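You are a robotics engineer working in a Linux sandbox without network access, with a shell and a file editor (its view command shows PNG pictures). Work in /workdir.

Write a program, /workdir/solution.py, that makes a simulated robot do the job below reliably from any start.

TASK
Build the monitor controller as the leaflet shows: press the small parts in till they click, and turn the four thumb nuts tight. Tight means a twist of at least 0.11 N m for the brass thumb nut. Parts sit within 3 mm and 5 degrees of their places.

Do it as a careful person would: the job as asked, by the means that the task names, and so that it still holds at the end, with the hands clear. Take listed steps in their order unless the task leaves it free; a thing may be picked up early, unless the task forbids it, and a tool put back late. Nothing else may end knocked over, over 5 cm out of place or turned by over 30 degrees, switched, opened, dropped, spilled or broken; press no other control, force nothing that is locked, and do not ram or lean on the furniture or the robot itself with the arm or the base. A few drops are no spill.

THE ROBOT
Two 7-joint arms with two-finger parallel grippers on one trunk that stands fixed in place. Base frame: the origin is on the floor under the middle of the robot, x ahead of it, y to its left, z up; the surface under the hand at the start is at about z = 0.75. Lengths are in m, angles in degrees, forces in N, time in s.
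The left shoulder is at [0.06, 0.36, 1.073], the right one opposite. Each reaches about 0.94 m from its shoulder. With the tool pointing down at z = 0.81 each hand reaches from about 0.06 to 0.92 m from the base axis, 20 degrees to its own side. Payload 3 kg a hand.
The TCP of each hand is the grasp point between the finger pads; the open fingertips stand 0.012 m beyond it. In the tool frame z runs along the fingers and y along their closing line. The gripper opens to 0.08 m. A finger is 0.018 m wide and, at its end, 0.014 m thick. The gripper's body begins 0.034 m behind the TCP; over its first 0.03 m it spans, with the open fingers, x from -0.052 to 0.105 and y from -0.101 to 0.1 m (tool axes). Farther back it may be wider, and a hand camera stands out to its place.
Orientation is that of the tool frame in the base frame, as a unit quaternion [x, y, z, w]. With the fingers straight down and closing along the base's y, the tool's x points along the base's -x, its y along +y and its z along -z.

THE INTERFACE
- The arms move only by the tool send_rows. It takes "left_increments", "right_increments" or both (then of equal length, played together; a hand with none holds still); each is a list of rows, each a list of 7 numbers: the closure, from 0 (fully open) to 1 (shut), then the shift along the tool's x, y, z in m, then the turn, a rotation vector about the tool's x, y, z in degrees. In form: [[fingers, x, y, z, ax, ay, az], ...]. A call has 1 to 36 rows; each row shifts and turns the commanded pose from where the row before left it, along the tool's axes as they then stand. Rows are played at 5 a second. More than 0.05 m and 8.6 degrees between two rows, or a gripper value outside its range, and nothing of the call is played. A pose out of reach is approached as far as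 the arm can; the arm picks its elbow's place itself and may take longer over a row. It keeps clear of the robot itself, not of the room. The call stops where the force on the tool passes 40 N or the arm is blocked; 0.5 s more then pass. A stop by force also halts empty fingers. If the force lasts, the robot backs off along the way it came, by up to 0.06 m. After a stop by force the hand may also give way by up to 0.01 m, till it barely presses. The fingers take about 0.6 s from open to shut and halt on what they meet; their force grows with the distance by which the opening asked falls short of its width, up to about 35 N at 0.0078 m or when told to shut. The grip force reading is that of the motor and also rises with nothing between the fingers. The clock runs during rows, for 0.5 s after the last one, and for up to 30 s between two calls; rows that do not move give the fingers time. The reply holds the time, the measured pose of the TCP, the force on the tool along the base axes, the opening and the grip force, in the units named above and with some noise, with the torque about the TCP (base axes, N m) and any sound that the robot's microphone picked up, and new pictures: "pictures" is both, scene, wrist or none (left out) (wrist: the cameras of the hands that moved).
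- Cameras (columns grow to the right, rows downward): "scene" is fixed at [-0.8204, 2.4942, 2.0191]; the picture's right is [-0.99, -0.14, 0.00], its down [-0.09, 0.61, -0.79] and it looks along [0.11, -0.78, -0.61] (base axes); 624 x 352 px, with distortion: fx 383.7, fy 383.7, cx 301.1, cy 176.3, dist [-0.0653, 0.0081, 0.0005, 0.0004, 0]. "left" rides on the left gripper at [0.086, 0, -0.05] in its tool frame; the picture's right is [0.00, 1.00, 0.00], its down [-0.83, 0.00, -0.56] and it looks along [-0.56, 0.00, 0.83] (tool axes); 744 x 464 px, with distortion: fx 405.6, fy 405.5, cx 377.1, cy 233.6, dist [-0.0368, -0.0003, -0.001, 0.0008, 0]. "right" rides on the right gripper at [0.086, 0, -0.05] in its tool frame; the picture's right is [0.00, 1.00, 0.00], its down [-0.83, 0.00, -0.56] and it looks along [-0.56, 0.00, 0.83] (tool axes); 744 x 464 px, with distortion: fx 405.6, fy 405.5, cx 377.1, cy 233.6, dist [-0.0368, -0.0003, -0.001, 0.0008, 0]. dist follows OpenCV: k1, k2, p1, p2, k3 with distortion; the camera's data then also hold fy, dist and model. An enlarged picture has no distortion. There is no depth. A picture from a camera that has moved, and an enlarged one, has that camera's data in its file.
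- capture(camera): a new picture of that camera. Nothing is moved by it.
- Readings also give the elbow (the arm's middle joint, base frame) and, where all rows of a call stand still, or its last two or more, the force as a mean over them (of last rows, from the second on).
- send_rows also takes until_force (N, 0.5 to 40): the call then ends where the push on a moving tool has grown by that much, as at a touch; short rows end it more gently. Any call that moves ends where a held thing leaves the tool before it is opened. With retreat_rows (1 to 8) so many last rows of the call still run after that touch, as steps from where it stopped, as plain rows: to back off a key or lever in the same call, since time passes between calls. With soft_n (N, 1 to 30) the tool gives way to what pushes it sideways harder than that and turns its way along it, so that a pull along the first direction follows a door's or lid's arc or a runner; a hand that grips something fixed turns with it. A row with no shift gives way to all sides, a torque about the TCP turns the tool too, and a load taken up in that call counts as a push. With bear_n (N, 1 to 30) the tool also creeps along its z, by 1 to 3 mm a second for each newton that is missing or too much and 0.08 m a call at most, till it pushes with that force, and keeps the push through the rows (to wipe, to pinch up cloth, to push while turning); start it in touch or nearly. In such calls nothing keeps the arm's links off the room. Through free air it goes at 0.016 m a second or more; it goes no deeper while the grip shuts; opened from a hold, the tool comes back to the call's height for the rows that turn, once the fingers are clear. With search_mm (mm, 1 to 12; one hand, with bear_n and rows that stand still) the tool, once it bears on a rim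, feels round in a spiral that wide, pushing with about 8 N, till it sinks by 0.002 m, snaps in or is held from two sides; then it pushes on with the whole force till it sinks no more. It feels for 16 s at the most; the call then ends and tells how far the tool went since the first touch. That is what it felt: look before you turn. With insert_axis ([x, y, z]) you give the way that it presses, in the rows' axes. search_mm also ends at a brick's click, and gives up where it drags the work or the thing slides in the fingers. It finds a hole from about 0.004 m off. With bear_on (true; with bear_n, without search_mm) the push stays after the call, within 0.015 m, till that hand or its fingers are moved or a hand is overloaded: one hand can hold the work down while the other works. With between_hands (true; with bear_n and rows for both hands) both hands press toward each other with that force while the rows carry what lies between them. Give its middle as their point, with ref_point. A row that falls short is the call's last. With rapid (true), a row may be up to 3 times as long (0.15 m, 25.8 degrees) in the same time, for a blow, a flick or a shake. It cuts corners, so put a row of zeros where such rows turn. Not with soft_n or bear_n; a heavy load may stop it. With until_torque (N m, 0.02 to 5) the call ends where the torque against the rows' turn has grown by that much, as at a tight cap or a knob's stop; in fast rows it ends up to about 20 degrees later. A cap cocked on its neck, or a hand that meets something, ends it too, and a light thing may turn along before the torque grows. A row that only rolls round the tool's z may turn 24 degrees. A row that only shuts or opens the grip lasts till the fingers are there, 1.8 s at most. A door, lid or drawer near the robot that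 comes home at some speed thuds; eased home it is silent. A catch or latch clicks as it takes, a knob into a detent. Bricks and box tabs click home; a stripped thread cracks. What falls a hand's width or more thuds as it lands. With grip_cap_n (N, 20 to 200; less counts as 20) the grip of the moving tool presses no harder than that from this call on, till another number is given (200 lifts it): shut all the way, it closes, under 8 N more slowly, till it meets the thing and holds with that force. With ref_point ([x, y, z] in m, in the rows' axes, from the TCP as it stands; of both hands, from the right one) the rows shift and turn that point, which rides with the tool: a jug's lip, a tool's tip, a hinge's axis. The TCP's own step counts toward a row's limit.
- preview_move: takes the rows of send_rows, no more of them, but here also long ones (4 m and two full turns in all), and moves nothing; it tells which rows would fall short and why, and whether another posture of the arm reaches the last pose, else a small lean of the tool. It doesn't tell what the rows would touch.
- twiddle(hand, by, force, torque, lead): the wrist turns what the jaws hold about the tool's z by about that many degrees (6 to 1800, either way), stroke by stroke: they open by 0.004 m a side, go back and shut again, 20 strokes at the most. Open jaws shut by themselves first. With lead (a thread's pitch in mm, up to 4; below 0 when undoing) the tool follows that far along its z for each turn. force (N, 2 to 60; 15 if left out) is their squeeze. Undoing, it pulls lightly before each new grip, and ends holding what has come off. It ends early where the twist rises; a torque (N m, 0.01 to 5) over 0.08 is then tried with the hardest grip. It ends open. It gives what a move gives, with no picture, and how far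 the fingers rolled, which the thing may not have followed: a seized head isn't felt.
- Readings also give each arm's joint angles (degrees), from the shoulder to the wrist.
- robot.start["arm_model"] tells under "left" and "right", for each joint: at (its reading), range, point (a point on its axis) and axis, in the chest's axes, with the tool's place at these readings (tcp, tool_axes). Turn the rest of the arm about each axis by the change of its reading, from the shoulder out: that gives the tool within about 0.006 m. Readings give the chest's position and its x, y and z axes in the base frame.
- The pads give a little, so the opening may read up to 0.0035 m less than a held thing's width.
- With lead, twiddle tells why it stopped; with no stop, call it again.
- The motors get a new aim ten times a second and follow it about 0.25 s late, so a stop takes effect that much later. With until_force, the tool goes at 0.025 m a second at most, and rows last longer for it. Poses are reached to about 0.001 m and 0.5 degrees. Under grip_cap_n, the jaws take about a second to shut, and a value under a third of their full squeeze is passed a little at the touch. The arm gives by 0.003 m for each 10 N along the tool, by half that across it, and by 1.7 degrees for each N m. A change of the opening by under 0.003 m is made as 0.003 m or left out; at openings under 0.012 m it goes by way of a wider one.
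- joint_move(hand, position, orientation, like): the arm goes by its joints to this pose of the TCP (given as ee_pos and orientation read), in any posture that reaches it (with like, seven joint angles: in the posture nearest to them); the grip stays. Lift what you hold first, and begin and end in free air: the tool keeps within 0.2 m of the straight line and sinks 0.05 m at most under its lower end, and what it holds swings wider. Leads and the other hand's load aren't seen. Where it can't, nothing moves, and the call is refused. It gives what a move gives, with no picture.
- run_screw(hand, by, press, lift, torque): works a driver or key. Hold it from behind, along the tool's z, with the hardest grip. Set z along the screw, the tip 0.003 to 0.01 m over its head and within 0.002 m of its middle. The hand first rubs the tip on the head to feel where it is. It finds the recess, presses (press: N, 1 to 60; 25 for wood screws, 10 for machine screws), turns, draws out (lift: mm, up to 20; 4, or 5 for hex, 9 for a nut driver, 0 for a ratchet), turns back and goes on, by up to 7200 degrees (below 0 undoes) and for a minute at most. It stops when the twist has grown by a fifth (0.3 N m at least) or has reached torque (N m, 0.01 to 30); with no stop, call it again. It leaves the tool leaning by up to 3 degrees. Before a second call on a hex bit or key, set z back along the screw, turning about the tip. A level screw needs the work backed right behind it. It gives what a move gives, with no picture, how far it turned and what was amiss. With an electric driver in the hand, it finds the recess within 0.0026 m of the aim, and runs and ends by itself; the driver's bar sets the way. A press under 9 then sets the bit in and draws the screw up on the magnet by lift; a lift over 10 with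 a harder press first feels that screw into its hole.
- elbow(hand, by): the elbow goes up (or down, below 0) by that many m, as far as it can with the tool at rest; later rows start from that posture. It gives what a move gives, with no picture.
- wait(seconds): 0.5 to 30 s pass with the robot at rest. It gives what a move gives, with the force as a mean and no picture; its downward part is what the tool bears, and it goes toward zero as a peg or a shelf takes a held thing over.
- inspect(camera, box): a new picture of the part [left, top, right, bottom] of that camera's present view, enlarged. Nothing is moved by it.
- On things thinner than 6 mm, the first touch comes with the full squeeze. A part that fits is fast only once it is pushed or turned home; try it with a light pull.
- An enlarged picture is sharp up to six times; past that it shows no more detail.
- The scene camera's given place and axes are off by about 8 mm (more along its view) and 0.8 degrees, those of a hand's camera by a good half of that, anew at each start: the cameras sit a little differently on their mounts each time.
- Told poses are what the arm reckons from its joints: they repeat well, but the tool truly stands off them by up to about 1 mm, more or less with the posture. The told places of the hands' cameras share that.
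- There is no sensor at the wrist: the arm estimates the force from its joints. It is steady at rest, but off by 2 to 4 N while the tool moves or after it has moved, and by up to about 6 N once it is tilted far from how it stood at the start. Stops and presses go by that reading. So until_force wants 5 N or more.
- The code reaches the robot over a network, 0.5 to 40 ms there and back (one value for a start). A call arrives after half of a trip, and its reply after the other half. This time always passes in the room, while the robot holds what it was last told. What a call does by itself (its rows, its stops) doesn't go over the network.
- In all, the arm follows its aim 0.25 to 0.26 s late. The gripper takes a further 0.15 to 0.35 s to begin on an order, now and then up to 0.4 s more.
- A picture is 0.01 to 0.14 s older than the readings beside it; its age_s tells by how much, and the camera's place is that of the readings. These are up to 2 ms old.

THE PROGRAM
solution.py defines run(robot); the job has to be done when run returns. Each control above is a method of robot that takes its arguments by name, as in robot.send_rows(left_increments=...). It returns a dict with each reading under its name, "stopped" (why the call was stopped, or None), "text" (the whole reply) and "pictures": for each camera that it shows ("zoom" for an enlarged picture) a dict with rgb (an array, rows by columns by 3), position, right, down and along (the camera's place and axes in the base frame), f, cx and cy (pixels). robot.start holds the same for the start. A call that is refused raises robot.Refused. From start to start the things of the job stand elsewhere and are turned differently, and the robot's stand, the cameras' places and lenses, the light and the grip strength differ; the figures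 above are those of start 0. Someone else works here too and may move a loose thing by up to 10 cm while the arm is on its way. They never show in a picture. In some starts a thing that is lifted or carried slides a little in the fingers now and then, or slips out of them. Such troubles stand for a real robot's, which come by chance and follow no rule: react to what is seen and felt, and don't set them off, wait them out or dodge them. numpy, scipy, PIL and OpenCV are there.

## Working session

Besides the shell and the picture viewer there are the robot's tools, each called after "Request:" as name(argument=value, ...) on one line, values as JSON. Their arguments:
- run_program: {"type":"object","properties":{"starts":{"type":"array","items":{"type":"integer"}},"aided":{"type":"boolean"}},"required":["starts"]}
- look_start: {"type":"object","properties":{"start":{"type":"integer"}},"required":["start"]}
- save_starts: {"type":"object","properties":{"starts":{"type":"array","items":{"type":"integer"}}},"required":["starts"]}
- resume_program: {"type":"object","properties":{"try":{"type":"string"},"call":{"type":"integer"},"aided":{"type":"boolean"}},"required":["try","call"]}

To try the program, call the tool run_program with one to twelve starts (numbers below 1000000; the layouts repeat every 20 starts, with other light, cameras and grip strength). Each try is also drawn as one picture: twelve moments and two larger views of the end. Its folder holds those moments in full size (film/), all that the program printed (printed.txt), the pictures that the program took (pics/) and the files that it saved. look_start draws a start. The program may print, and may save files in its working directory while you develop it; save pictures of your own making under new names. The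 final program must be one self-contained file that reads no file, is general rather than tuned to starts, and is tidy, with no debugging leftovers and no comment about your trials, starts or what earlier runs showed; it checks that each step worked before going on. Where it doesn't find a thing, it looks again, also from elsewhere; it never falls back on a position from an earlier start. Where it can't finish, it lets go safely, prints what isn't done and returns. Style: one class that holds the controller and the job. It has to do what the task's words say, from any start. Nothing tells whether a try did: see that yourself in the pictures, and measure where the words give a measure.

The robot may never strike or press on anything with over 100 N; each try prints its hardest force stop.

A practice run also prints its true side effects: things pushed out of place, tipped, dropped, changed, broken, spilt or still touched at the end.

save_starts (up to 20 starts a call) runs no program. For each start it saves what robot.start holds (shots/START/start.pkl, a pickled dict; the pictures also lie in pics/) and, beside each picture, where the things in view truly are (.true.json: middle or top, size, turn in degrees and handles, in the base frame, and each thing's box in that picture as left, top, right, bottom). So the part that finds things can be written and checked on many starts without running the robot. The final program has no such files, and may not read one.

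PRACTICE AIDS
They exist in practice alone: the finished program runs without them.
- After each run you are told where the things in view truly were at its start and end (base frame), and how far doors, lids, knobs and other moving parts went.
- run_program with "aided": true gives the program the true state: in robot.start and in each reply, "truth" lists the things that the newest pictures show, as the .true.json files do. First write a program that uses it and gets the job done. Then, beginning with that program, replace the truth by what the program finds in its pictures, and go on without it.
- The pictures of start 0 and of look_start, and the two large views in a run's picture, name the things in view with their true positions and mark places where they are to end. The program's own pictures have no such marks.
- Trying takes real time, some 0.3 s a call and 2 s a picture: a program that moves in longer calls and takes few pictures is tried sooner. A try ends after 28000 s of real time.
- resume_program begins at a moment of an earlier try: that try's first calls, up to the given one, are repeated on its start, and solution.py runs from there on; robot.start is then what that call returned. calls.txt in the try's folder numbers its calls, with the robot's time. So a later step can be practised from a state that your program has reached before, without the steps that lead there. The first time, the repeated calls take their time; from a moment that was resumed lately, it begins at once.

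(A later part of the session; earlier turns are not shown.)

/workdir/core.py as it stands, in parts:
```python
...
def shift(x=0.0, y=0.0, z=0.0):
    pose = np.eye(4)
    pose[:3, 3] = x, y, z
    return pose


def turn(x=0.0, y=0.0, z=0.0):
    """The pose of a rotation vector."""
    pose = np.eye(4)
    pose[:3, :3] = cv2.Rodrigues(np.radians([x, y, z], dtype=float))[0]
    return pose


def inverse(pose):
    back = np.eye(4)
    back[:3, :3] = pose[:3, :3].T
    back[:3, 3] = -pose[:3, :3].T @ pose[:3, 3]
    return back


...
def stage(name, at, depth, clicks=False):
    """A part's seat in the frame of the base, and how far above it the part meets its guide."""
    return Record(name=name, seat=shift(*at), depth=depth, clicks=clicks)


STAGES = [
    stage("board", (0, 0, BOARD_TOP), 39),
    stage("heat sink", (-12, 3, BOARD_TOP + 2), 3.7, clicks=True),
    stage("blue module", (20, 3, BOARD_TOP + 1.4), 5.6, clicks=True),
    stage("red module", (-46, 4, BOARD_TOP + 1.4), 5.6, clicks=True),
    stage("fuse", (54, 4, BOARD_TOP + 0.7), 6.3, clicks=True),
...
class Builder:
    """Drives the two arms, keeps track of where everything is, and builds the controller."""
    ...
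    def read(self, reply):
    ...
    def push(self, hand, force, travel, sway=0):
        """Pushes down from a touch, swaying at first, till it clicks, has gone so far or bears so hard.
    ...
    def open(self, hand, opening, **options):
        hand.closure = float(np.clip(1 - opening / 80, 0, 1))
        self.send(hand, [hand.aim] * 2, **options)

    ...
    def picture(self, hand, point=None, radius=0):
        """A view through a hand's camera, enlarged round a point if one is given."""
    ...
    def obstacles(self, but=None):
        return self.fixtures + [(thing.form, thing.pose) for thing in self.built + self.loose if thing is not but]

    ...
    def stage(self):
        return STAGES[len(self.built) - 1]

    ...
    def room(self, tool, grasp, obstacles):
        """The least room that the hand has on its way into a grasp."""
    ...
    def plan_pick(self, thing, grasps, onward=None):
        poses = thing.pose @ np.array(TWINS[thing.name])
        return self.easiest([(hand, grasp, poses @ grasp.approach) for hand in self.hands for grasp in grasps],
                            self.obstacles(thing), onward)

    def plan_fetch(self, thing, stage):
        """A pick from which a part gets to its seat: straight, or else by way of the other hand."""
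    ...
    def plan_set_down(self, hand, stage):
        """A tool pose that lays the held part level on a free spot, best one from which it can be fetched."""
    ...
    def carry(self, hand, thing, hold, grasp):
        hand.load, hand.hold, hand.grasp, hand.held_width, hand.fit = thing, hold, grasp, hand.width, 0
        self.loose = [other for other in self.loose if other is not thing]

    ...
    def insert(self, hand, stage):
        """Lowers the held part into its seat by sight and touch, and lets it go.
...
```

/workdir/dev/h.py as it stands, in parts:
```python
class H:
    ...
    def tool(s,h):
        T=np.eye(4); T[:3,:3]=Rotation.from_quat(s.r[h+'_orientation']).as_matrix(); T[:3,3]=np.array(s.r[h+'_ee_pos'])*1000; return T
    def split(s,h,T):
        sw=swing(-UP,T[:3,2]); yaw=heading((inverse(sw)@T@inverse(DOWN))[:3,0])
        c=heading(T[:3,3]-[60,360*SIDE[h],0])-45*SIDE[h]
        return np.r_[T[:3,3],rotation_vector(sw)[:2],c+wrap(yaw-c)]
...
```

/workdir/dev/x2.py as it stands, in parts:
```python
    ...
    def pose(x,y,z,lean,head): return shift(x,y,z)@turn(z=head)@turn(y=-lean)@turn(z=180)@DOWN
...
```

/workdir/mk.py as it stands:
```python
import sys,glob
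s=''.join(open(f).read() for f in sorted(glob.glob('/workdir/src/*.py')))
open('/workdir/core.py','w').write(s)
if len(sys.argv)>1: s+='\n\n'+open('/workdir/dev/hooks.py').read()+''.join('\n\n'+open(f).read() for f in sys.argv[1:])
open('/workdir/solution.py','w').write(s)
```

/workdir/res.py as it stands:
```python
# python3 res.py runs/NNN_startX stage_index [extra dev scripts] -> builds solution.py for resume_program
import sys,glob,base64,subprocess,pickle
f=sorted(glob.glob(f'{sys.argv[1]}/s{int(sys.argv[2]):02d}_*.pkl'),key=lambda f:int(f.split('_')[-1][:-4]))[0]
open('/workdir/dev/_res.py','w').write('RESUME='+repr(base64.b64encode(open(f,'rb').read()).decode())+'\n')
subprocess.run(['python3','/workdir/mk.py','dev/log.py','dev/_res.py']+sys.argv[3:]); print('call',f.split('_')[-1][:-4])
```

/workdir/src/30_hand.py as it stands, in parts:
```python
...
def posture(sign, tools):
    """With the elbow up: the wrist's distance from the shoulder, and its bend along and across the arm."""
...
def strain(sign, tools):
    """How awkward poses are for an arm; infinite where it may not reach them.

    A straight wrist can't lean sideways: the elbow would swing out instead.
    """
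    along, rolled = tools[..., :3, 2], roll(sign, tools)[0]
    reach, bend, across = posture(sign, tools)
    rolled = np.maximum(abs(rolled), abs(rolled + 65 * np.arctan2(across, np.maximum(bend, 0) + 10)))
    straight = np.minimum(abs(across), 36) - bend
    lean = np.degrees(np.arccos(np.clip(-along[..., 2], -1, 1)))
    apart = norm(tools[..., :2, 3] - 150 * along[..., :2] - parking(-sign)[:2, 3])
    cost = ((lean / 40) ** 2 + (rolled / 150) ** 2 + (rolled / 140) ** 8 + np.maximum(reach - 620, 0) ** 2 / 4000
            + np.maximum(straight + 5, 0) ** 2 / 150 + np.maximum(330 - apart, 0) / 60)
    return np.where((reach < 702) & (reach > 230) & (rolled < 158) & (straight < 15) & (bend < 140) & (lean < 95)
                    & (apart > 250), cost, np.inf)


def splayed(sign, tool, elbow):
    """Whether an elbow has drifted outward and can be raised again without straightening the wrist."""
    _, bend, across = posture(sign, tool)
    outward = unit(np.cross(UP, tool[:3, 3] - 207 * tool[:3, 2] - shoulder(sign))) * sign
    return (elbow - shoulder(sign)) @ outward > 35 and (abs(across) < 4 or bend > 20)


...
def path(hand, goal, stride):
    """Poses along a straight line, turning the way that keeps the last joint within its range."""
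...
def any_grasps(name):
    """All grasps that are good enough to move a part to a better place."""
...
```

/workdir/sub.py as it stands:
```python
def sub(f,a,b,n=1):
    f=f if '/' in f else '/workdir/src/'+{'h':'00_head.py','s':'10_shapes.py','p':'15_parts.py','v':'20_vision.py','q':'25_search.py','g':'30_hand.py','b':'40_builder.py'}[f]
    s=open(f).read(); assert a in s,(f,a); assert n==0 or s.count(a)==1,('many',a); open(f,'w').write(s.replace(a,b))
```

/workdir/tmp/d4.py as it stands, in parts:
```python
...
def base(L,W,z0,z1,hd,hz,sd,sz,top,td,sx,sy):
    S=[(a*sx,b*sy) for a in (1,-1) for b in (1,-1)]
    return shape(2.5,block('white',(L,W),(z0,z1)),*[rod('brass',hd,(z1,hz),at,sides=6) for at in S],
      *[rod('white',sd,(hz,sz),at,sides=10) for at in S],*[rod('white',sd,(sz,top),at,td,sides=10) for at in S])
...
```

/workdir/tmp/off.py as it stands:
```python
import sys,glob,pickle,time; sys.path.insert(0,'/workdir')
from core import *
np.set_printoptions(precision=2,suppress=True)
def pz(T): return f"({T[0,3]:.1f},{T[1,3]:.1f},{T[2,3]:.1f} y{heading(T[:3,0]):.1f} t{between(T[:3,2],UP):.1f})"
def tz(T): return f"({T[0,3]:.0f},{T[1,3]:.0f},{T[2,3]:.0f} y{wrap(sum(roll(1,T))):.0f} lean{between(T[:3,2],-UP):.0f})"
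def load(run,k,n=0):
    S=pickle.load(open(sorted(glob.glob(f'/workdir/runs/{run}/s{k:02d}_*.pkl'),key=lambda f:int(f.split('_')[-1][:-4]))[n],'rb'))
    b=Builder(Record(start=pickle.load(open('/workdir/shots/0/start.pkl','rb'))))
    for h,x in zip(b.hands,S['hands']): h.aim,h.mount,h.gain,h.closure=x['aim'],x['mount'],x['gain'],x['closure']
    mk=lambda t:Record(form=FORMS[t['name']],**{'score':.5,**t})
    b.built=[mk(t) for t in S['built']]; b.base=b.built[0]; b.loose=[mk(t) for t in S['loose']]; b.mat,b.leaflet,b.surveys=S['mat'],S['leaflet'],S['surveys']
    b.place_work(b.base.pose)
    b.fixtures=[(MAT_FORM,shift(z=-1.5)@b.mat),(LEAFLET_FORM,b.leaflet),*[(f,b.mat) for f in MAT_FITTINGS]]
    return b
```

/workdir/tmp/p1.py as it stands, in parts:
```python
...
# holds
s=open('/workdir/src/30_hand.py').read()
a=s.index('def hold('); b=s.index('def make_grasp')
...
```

Request:
run_program(starts=[16], aided=true)

```text
start 16: the program ran to its end; ended at 72 s after 47 calls; force stops 0; side effects: none; picture: runs/057_start16/film.png
truly, at the start (base frame, m): steel controller base middle [0.762, 0.096, 0.784], turned 177.0 degrees; green controller board middle [0.566, 0.322, 0.768], turned -59.0 degrees; white spacer middle [0.663, 0.319, 0.771], turned -159.0 degrees; white spacer middle [0.676, 0.457, 0.764], turned 37.0 degrees; white spacer middle [0.655, 0.001, 0.771], turned 170.0 degrees; white spacer middle [0.67, 0.203, 0.771], turned -5.0 degrees; clear cover middle [0.716, 0.31, 0.767], turned -90.0 degrees; black heat sink middle [0.53, 0.207, 0.763], turned 10.0 degrees; red firmware module middle [0.719, -0.107, 0.76], turned -161.0 degrees; blue audio module middle [0.565, -0.125, 0.76], turned 47.0 degrees;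 orange fuse middle [0.541, -0.055, 0.76], turned -46.0 degrees; yellow voltage jumper middle [0.8, -0.201, 0.761], turned -159.0 degrees; brass thumb nut middle [0.868, -0.009, 0.758], turned 88.0 degrees; brass thumb nut middle [0.771, -0.164, 0.763], turned -174.0 degrees; brass thumb nut middle [0.633, -0.206, 0.763], turned -119.0 degrees; brass thumb nut middle [0.672, -0.187, 0.763], turned -123.0 degrees
truly, at the end (base frame, m): steel controller base middle [0.762, 0.096, 0.784], turned 177.0 degrees; green controller board middle [0.566, 0.322, 0.768], turned -59.0 degrees; white spacer middle [0.663, 0.319, 0.771], turned -159.0 degrees; white spacer middle [0.676, 0.457, 0.764], turned 37.0 degrees; white spacer middle [0.67, 0.203, 0.771], turned -5.0 degrees; clear cover middle [0.716, 0.31, 0.767], turned -90.0 degrees; black heat sink middle [0.53, 0.207, 0.763], turned 10.0 degrees; red firmware module middle [0.719, -0.107, 0.76], turned -161.0 degrees; brass thumb nut middle [0.868, -0.009, 0.758], turned 88.0 degrees; brass thumb nut middle [0.771, -0.164, 0.763], turned -174.0 degrees; blue kit board middle [0.698, 0.095, 0.758], turned -90.0 degrees; leaflet middle [0.988, 0.095, 0.883], turned -90.0 degrees; black kit board middle [0.978, 0.095, 0.413], turned -90.0 degrees
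```

```bash
cd /workdir && cat $(ls -d runs/*_start16 | tail -1)/log.txt | cut -c1-150
```

```text
45 0 864 model 699 err 1.1 0.4 [34.6, 75.8, -20.9, 54.2, -20.2, 13.4, -125.9]
45 0 869 model 703 err 1.9 0.4 [33.6, 77.0, -20.2, 51.6, -19.9, 14.5, -126.8]
45 0 874 model 708 err 1.1 0.3 [32.6, 78.8, -19.3, 47.8, -19.5, 16.2, -128.0]
45 0 879 model 712 err 0.5 0.4 [31.4, 81.1, -18.3, 43.2, -18.9, 18.3, -129.4]
45 0 884 model 716 err 1.1 0.4 [30.2, 83.8, -17.4, 37.9, -18.2, 20.6, -131.0]
45 0 889 model 721 err 1.7 0.2 [28.6, 89.8, -17.3, 26.6, -15.2, 25.8, -133.9]
45 0 894 model 725 err 6.3 0.4 [31.0, 88.7, -23.5, 29.9, -5.8, 24.1, -136.8]
30 0 843 model 698 err 1.2 0.5 [34.4, 71.7, -16.4, 55.7, -0.6, 27.0, -147.0]
30 0 848 model 702 err 0.7 0.5 [33.7, 73.3, -16.2, 52.4, -0.6, 28.5, -147.2]
30 0 853 model 707 err 1.1 0.6 [33.1, 75.0, -15.9, 49.1, -0.6, 30.0, -147.4]
30 0 858 model 711 err 0.9 0.6 [32.2, 76.9, -15.7, 45.2, -0.5, 31.8, -147.7]
30 0 863 model 716 err 0.6 0.6 [31.2, 79.7, -15.4, 39.9, -0.5, 34.2, -147.9]
30 0 868 model 720 err 0.9 0.6 [28.5, 89.2, -15.2, 21.7, -0.3, 42.5, -148.2]
30 0 873 model 725 err 5.6 0.2 [29.0, 86.5, -14.8, 26.4, -0.6, 41.1, -147.8]
15 20 813 model 699 err 1.1 0.1 [26.1, 68.1, -1.9, 54.4, 0.3, 42.7, -174.7]
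15 20 818 model 703 err 1.1 0.2 [25.9, 69.7, -1.8, 51.4, 0.3, 44.2, -174.9]
15 20 823 model 708 err 1.5 0.2 [25.6, 71.7, -1.7, 47.6, 0.3, 45.9, -175.0]
15 20 828 model 712 err 1.3 0.1 [25.4, 74.1, -1.6, 43.1, 0.2, 48.0, -175.1]
15 20 833 model 717 err 1.4 0.1 [25.1, 77.2, -1.5, 37.3, 0.2, 50.7, -175.3]
15 20 838 model 721 err 1.8 0.2 [24.9, 82.9, -1.5, 26.9, 0.3, 55.3, -175.4]
15 20 843 model 726 err 6.0 0.6 [24.6, 84.8, -1.3, 23.5, 0.5, 56.5, -175.7]
0 20 761 model 699 err 0.4 0.4 [26.1, 65.8, 0.9, 54.1, -1.2, 60.1, -172.8]
0 20 766 model 703 err 0.9 0.4 [25.9, 67.3, 0.9, 51.4, -1.2, 61.4, -173.0]
0 20 771 model 708 err 0.7 0.4 [25.8, 69.6, 0.9, 47.1, -1.3, 63.4, -173.2]
0 20 776 model 712 err 1.1 0.4 [25.6, 71.6, 1.0, 43.5, -1.3, 65.0, -173.4]
0 20 781 model 717 err 1.1 0.4 [25.5, 74.6, 1.0, 37.9, -1.3, 67.6, -173.5]
0 20 786 model 721 err 1.6 0.3 [25.4, 79.4, 1.2, 28.9, -1.0, 71.6, -173.9]
0 20 791 model 725 err 6.0 0.3 [25.6, 78.9, 0.0, 29.9, 0.2, 71.1, -174.3]
```

```bash
cd /workdir && python3 - <<'E'
import sys; sys.path.insert(0,'/workdir')
from sub import sub
old=open('/workdir/src/30_hand.py').read()
a=old.index('    cost = ((lean / 40)'); z=old.index('def splayed')
sub('g',old[a:z],'''    cost = ((lean / 40) ** 2 + (rolled / 150) ** 2 + (rolled / 140) ** 8 + np.maximum(straight + 5, 0) ** 2 / 150
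            + np.maximum(reach - 620, 0) ** 2 / 4000 + np.maximum(reach - 700, 0) / 8 + np.maximum(330 - apart, 0) / 60)
    feasible = (230 < reach) & (reach < 714) & (rolled < 158) & (straight < 15) & (bend < 140) & (lean < 95)
    return np.where(feasible & (apart > 250), cost, np.inf)


''')
E
python3 mk.py; cd tmp; cat > t1.py <<'E'
from off import *
b=load('053_start56',12)
t=b.loose[3]; t.pose=shift(868,-9,759.2)@turn(z=-2)@turn(y=90)@shift(*-t.form.middle)
t0=time.time()
p=b.plan_fetch(t,STAGES[11]); q=b.plan_pick(t,any_grasps('nut')); print(p.cost,p.straight,p.cost<99 and tz(p.tool),q.cost, q.cost<99 and (q.hand.side,tz(q.tool),q.grasp.touch,posture(q.hand.sign,q.tool),b.room(q.tool,q.grasp,b.obstacles(t))),time.time()-t0)
h=q.hand; b.carry(h,t,inverse(q.grasp.pose),q.grasp); h.width=q.grasp.width; h.tool=q.tool
g=b.plan_set_down(h,STAGES[11]); print(tz(g),pz(g@h.hold),time.time()-t0)
t.pose=g@h.hold; h.load=None; p=b.plan_fetch(t,STAGES[11]); print(p.cost,p.straight)
E
python3 t1.py; cd ..; cat > dev/_u.py <<'E'
UPTO=7
E
cat dev/upto.py; python3 res.py runs/053_start55 5 dev/_u.py dev/upto.py
```

```text
inf False False 7.688240349614514 ('right', '(869,-11,772 y-177 lean46)', np.int64(23), (np.float64(706.9562565866903), np.float64(4.408709894005284), np.float64(-6.384507136799362)), np.float64(5.024615271298671)) 2.750365734100342
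(567,2,779 y-9 lean47) (574.4,2.9,766.7 y-105.0 t90.0) 4.652342081069946
7.537620677452448 False
_inst=Builder.install
def _upto(self,st):
    if len(self.built)>UPTO: raise SystemExit
    _inst(self,st)
Builder.install=_upto
call 330
```

Request:
resume_program(try="053_start55", call=330, aided=true)

```text
start 55: the program ran to its end; ended at 754 s after 190 calls; force stops 0; side effects: none; picture: runs/058_start55/film.png
truly, at the start (base frame, m): steel controller base middle [0.716, 0.061, 0.784], turned -35.0 degrees; green controller board middle [0.531, 0.268, 0.77], turned -90.0 degrees; white spacer middle [0.655, 0.412, 0.764], turned -156.0 degrees; white spacer middle [0.69, 0.483, 0.764], turned -133.0 degrees; white spacer middle [0.493, 0.098, 0.771], turned -159.0 degrees; white spacer middle [0.748, 0.19, 0.771], turned -90.0 degrees; clear cover middle [0.666, 0.26, 0.767], turned -90.0 degrees; black heat sink middle [0.666, -0.084, 0.766], turned -66.0 degrees; red firmware module middle [0.596, -0.23, 0.76], turned 34.0 degrees; blue audio module middle [0.699, -0.237, 0.76], turned -15.0 degrees; orange fuse middle [0.495, -0.084, 0.76], turned -53.0 degrees; yellow voltage jumper middle [0.678, -0.197, 0.761], turned 148.0 degrees; brass thumb nut middle [0.539, 0.086, 0.763], turned 43.0 degrees; brass thumb nut middle [0.606, -0.197, 0.763], turned -136.0 degrees; brass thumb nut middle [0.683, -0.143, 0.763], turned -170.0 degrees; brass thumb nut middle [0.782, -0.261, 0.763], turned -88.0 degrees
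truly, at the end (base frame, m): steel controller base middle [0.703, 0.075, 0.784], turned -33.0 degrees; green controller board middle [0.703, 0.075, 0.779], turned -34.0 degrees; white spacer middle [0.638, 0.091, 0.788], turned 173.0 degrees; white spacer middle [0.748, 0.19, 0.771], turned -90.0 degrees; clear cover middle [0.666, 0.26, 0.767], turned -90.0 degrees; black heat sink middle [0.694, 0.084, 0.784], turned -33.0 degrees; red firmware module middle [0.667, 0.104, 0.786], turned 147.0 degrees; brass thumb nut middle [0.606, -0.197, 0.763], turned -136.0 degrees; brass thumb nut middle [0.683, -0.143, 0.763], turned -170.0 degrees; brass thumb nut middle [0.782, -0.261, 0.763], turned -88.0 degrees; blue kit board middle [0.648, 0.045, 0.758], turned -90.0 degrees; leaflet middle [0.935, 0.037, 0.883], turned -91.0 degrees
 520 END built 7 of 15 sim 753.6 real 248
```

```bash
cd /workdir && cat $(ls -d runs/*_start55 | tail -1)/log.txt | grep -v "sight_\|study\| take " | cut -c1-170
```

```text
 330 ===== fuse 5 sim 0 real 1
 353   held 17.9 of 18.9 miss [-0.5, 0.0, 0.4]
 369 hand_over fuse 0.54 (532.0,1.1,887.2 y-165.7 t33.7) moved [-0.6, 1.1, 0.0] [-0.3, 0.5, 0.4] truth[0.8, -0.8, 0.0] y-166.0 t33
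 375 insert left width 5.3
 390 feel insert touch left [0.7, -0.4, 8.5] F [-0.4, 2.8, 1.3] h 6.5
 397 push 32 0 calls 7 [0.5, 0.1, 3.0] (744,52,799 y-33 lean8) h -0.2
 398   in (743,54,798 y-33 lean8) False
 399 press
 407 feel press touch left [1.4, -1.1, 6.0] F [-1.2, 0.7, 0.5] 
 411 heard snap
 412 push 33 0 calls 5 [-1.3, -0.1, 0.0] (752,47,807 y-123 lean0) 
 413 ===== jumper 6 sim 615.9 real 122
 433   held 10.1 of 10.5 miss [0.5, 0.0, 0.1]
 449 hand_over jumper 0.54 (534.4,0.5,886.8 y-179.8 t52.1) moved [0.3, 0.2, -0.0] [0.4, -0.2, 0.1] truth[-0.3, -0.2, 0.5] y-180.0 t52
 456 insert left width 5.6
 469 feel insert touch left [0.1, -0.6, 3.2] F [0.6, -0.1, 2.2] h 1.2
 472 heard snap
 473 push 32 0 calls 4 [-1.1, 1.6, 1.5] (750,69,806 y-33 lean1) h 1.5
 474   in (750,69,806 y-33 lean1) True
 475 ===== spacer 7 sim 697.7 real 201
 496   held 11.2 of 12.1 miss [-0.4, 0.0, -0.3]
 498 insert left width 11.2
 512 feel insert touch left [0.0, -0.4, 1.9] F [-1.3, -0.8, 0.6] h -0.1
 513   in (638,91,801 y-108 lean1) False
 520 confirm spacer 0.59 (638.1,91.6,774.5 y-33.0 t0.1) moved [0.3, -0.2, 0.9] [-0.1, -0.0, 0.1] truth[-0.1, -0.6, -0.5] y173.0 t0
 520 END built 7 of 15 sim 753.6 real 248
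```

```bash
cd /workdir && cat > dev/x1.py <<'E'
_send=Builder.send
def send_x(self,hand,poses,**k):
    r=_send(self,hand,poses,**k)
    if G.stack[-1]=='push':
        F=np.array(G.last[hand.side+'_contact_force'])@hand.tool[:3,:3]; self.picture(hand)
        L('  step F',F,'z',round(hand.tool[2,3],1),r,vs_truth('fuse',self.base.pose@STAGES[4].seat))
    return r
Builder.send=send_x
E
echo UPTO=5 > dev/_u.py; python3 res.py runs/053_start55 5 dev/_u.py dev/upto.py dev/x1.py
```

```text
call 330
```

Request:
resume_program(try="053_start55", call=330, aided=true)

```text
start 55: the program ran to its end; ended at 619 s after 96 calls; force stops 0; side effects: none; picture: runs/059_start55/film.png
truly, at the start (base frame, m): steel controller base middle [0.716, 0.061, 0.784], turned -35.0 degrees; green controller board middle [0.531, 0.268, 0.77], turned -90.0 degrees; white spacer middle [0.655, 0.412, 0.764], turned -156.0 degrees; white spacer middle [0.69, 0.483, 0.764], turned -133.0 degrees; white spacer middle [0.493, 0.098, 0.771], turned -159.0 degrees; white spacer middle [0.748, 0.19, 0.771], turned -90.0 degrees; clear cover middle [0.666, 0.26, 0.767], turned -90.0 degrees; black heat sink middle [0.666, -0.084, 0.766], turned -66.0 degrees; red firmware module middle [0.596, -0.23, 0.76], turned 34.0 degrees; blue audio module middle [0.699, -0.237, 0.76], turned -15.0 degrees; orange fuse middle [0.495, -0.084, 0.76], turned -53.0 degrees; yellow voltage jumper middle [0.678, -0.197, 0.761], turned 148.0 degrees; brass thumb nut middle [0.539, 0.086, 0.763], turned 43.0 degrees; brass thumb nut middle [0.606, -0.197, 0.763], turned -136.0 degrees; brass thumb nut middle [0.683, -0.143, 0.763], turned -170.0 degrees; brass thumb nut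 middle [0.782, -0.261, 0.763], turned -88.0 degrees
truly, at the end (base frame, m): steel controller base middle [0.703, 0.075, 0.784], turned -33.0 degrees; green controller board middle [0.703, 0.075, 0.779], turned -33.0 degrees; white spacer middle [0.748, 0.19, 0.771], turned -90.0 degrees; clear cover middle [0.666, 0.26, 0.767], turned -90.0 degrees; black heat sink middle [0.695, 0.084, 0.784], turned -33.0 degrees; red firmware module middle [0.667, 0.104, 0.786], turned 147.0 degrees; blue audio module middle [0.721, 0.067, 0.786], turned 147.0 degrees; orange fuse middle [0.751, 0.049, 0.784], turned 147.0 degrees; yellow voltage jumper middle [0.678, -0.197, 0.761], turned 148.0 degrees; brass thumb nut middle [0.606, -0.197, 0.763], turned -136.0 degrees; brass thumb nut middle [0.683, -0.143, 0.763], turned -170.0 degrees; brass thumb nut middle [0.782, -0.261, 0.763], turned -88.0 degrees; blue kit board middle [0.648, 0.045, 0.758], turned -90.0 degrees; leaflet middle [0.935, 0.037, 0.883], turned -91.0 degrees; black kit board middle [0.928, 0.045, 0.413], turned -90.0 degrees
 426 END built 5 of 15 sim 619.2 real 133
```

```bash
cd /workdir && cat $(ls -d runs/*_start55 | tail -1)/log.txt | grep -v "study\| take " | tail -24 | cut -c1-150
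```

```text
 387 sight_load fuse 0.32 (749.1,48.2,791.6 y-33.1 t0.4) moved [0.0, -0.1, 0.0] [0.2, 0.0, -0.1] truth[-0.0, -0.2, 0.0] y147.0 t4
 387 sight_load fuse 0.34 (749.6,47.8,791.0 y-33.1 t0.8) moved [-0.7, -0.2, 0.8] [0.3, 1.1, -0.1] truth[-0.7, 0.2, 0.7] y147.0 t4
 388 sight_work board 0.58 (701.7,75.0,773.6 y-33.1 t0.0) moved [0.2, -0.5, 0.0] [-0.0, -0.0, -0.1] truth[0.3, -0.0, -0.0] y-33.0 t0
 390 feel insert touch left [0.9, 0.1, 8.5] F [-1.6, 0.2, 1.1] h 6.5
 392   step F [-0.47, -0.06, -5.59] z 805.8 False truth[0.8, 0.1, 6.4] y147.0 t3
 394   step F [-0.77, 0.5, -10.8] z 805.5 False truth[0.8, 0.1, 5.4] y147.0 t3
 396   step F [-0.12, 0.01, -14.53] z 805.1 False truth[0.8, 0.1, 5.4] y147.0 t3
 398   step F [0.19, -1.45, -18.13] z 804.2 False truth[-0.2, 0.1, 4.4] y147.0 t4
 400   step F [1.54, -0.78, -20.94] z 802.3 False truth[-0.2, 1.1, 4.4] y147.0 t9
 402   step F [2.42, -0.86, -25.34] z 801.8 False truth[-0.2, 1.1, 3.4] y147.0 t10
 404   step F [2.83, -0.1, -3.42] z 800.2 True truth[0.8, 0.1, 2.4] y147.0 t10
 406   step F [4.34, -0.03, -4.12] z 800.2 False truth[0.8, 0.1, 2.4] y147.0 t10
 406 push 32 0 calls 16 [-4.1, 2.6, 3.5] (745,53,800 y-33 lean8) h 0.8
 407   in (745,53,800 y-33 lean8) False
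 408 press
 415 feel press touch left [0.8, -1.7, 6.0] F [-0.1, 0.9, 1.2] 
 417   step F [0.09, 0.41, -7.19] z 808.0 False truth[0.8, 0.1, 2.4] y147.0 t3
 419   step F [-0.28, -0.44, -11.51] z 807.7 False truth[0.8, 0.1, 2.4] y147.0 t2
 421   step F [-0.9, -1.5, -16.33] z 807.5 False truth[1.8, 0.1, 2.4] y147.0 t2
 422 heard snap
 423   step F [-0.97, -0.52, -16.62] z 805.6 False truth[0.8, 0.1, 0.4] y147.0 t1
 425   step F [1.07, -1.65, -0.21] z 806.4 False truth[1.8, 0.1, 0.4] y147.0 t1
 425 push 33 0 calls 10 [-0.8, 1.8, 0.2] (751,46,806 y-123 lean1) 
 426 END built 5 of 15 sim 619.2 real 133
```

```bash
cd /workdir && python3 - <<'E'
import sys; sys.path.insert(0,'/workdir')
from sub import sub
sub('b','''                if not self.clicked and (stage.clicks or 2 < height < stage.depth - 2.5):
                    self.push(hand, force if stage.clicks else 12, max(height, 2), sway)
                    height = self.height(load, stage)
                    if height < min(2, touched - 2):
                        break
''','''                if stage.clicks and not self.clicked:
                    self.push(hand, force, 3.5, sway)
                elif not stage.clicks and 2 < height < stage.depth - 2.5:
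                    self.push(hand, 12, height, sway)
                height = self.height(load, stage)
                if height < 2 or stage.clicks and height < touched - 2.5:
                    break
''')
E
python3 mk.py dev/log.py; cat tmp/stats.py | head -20; cat > tmp/sm.py <<'E'
import sys,glob,re
for f in sorted(glob.glob(f'/workdir/runs/{sys.argv[1]}_*/log.txt')):
    L=open(f).read().split('\n'); print(f.split('/')[3],[l for l in L if 'END' in l][-1:],'presses',sum(l.endswith(' press') for l in L))
    t=[l.replace('!! Trouble with the','')[:int(sys.argv[2]) if len(sys.argv)>2 else 110] for l in L if '!! Tr' in l or 'ELBOW' in l]
    for l in t[:7]: print('   ',l)
E
```

```text
import re,sys,glob,collections
D=collections.defaultdict(list)
for pat in sys.argv[1:]:
  for f in glob.glob(f'/workdir/runs/{pat}/log.txt'):
    for l in open(f):
        m=re.match(r'\s*\d+ (study|take|sight_load|sight_work|confirm|hand_over) ([a-z ]+) (0\.\d+) \(',l)
        if m: D[m[1],m[2]].append(float(m[3]))
for k in sorted(D):
    v=sorted(D[k]); print(*k,len(v),'low',v[:6],'med',v[len(v)//2])
```

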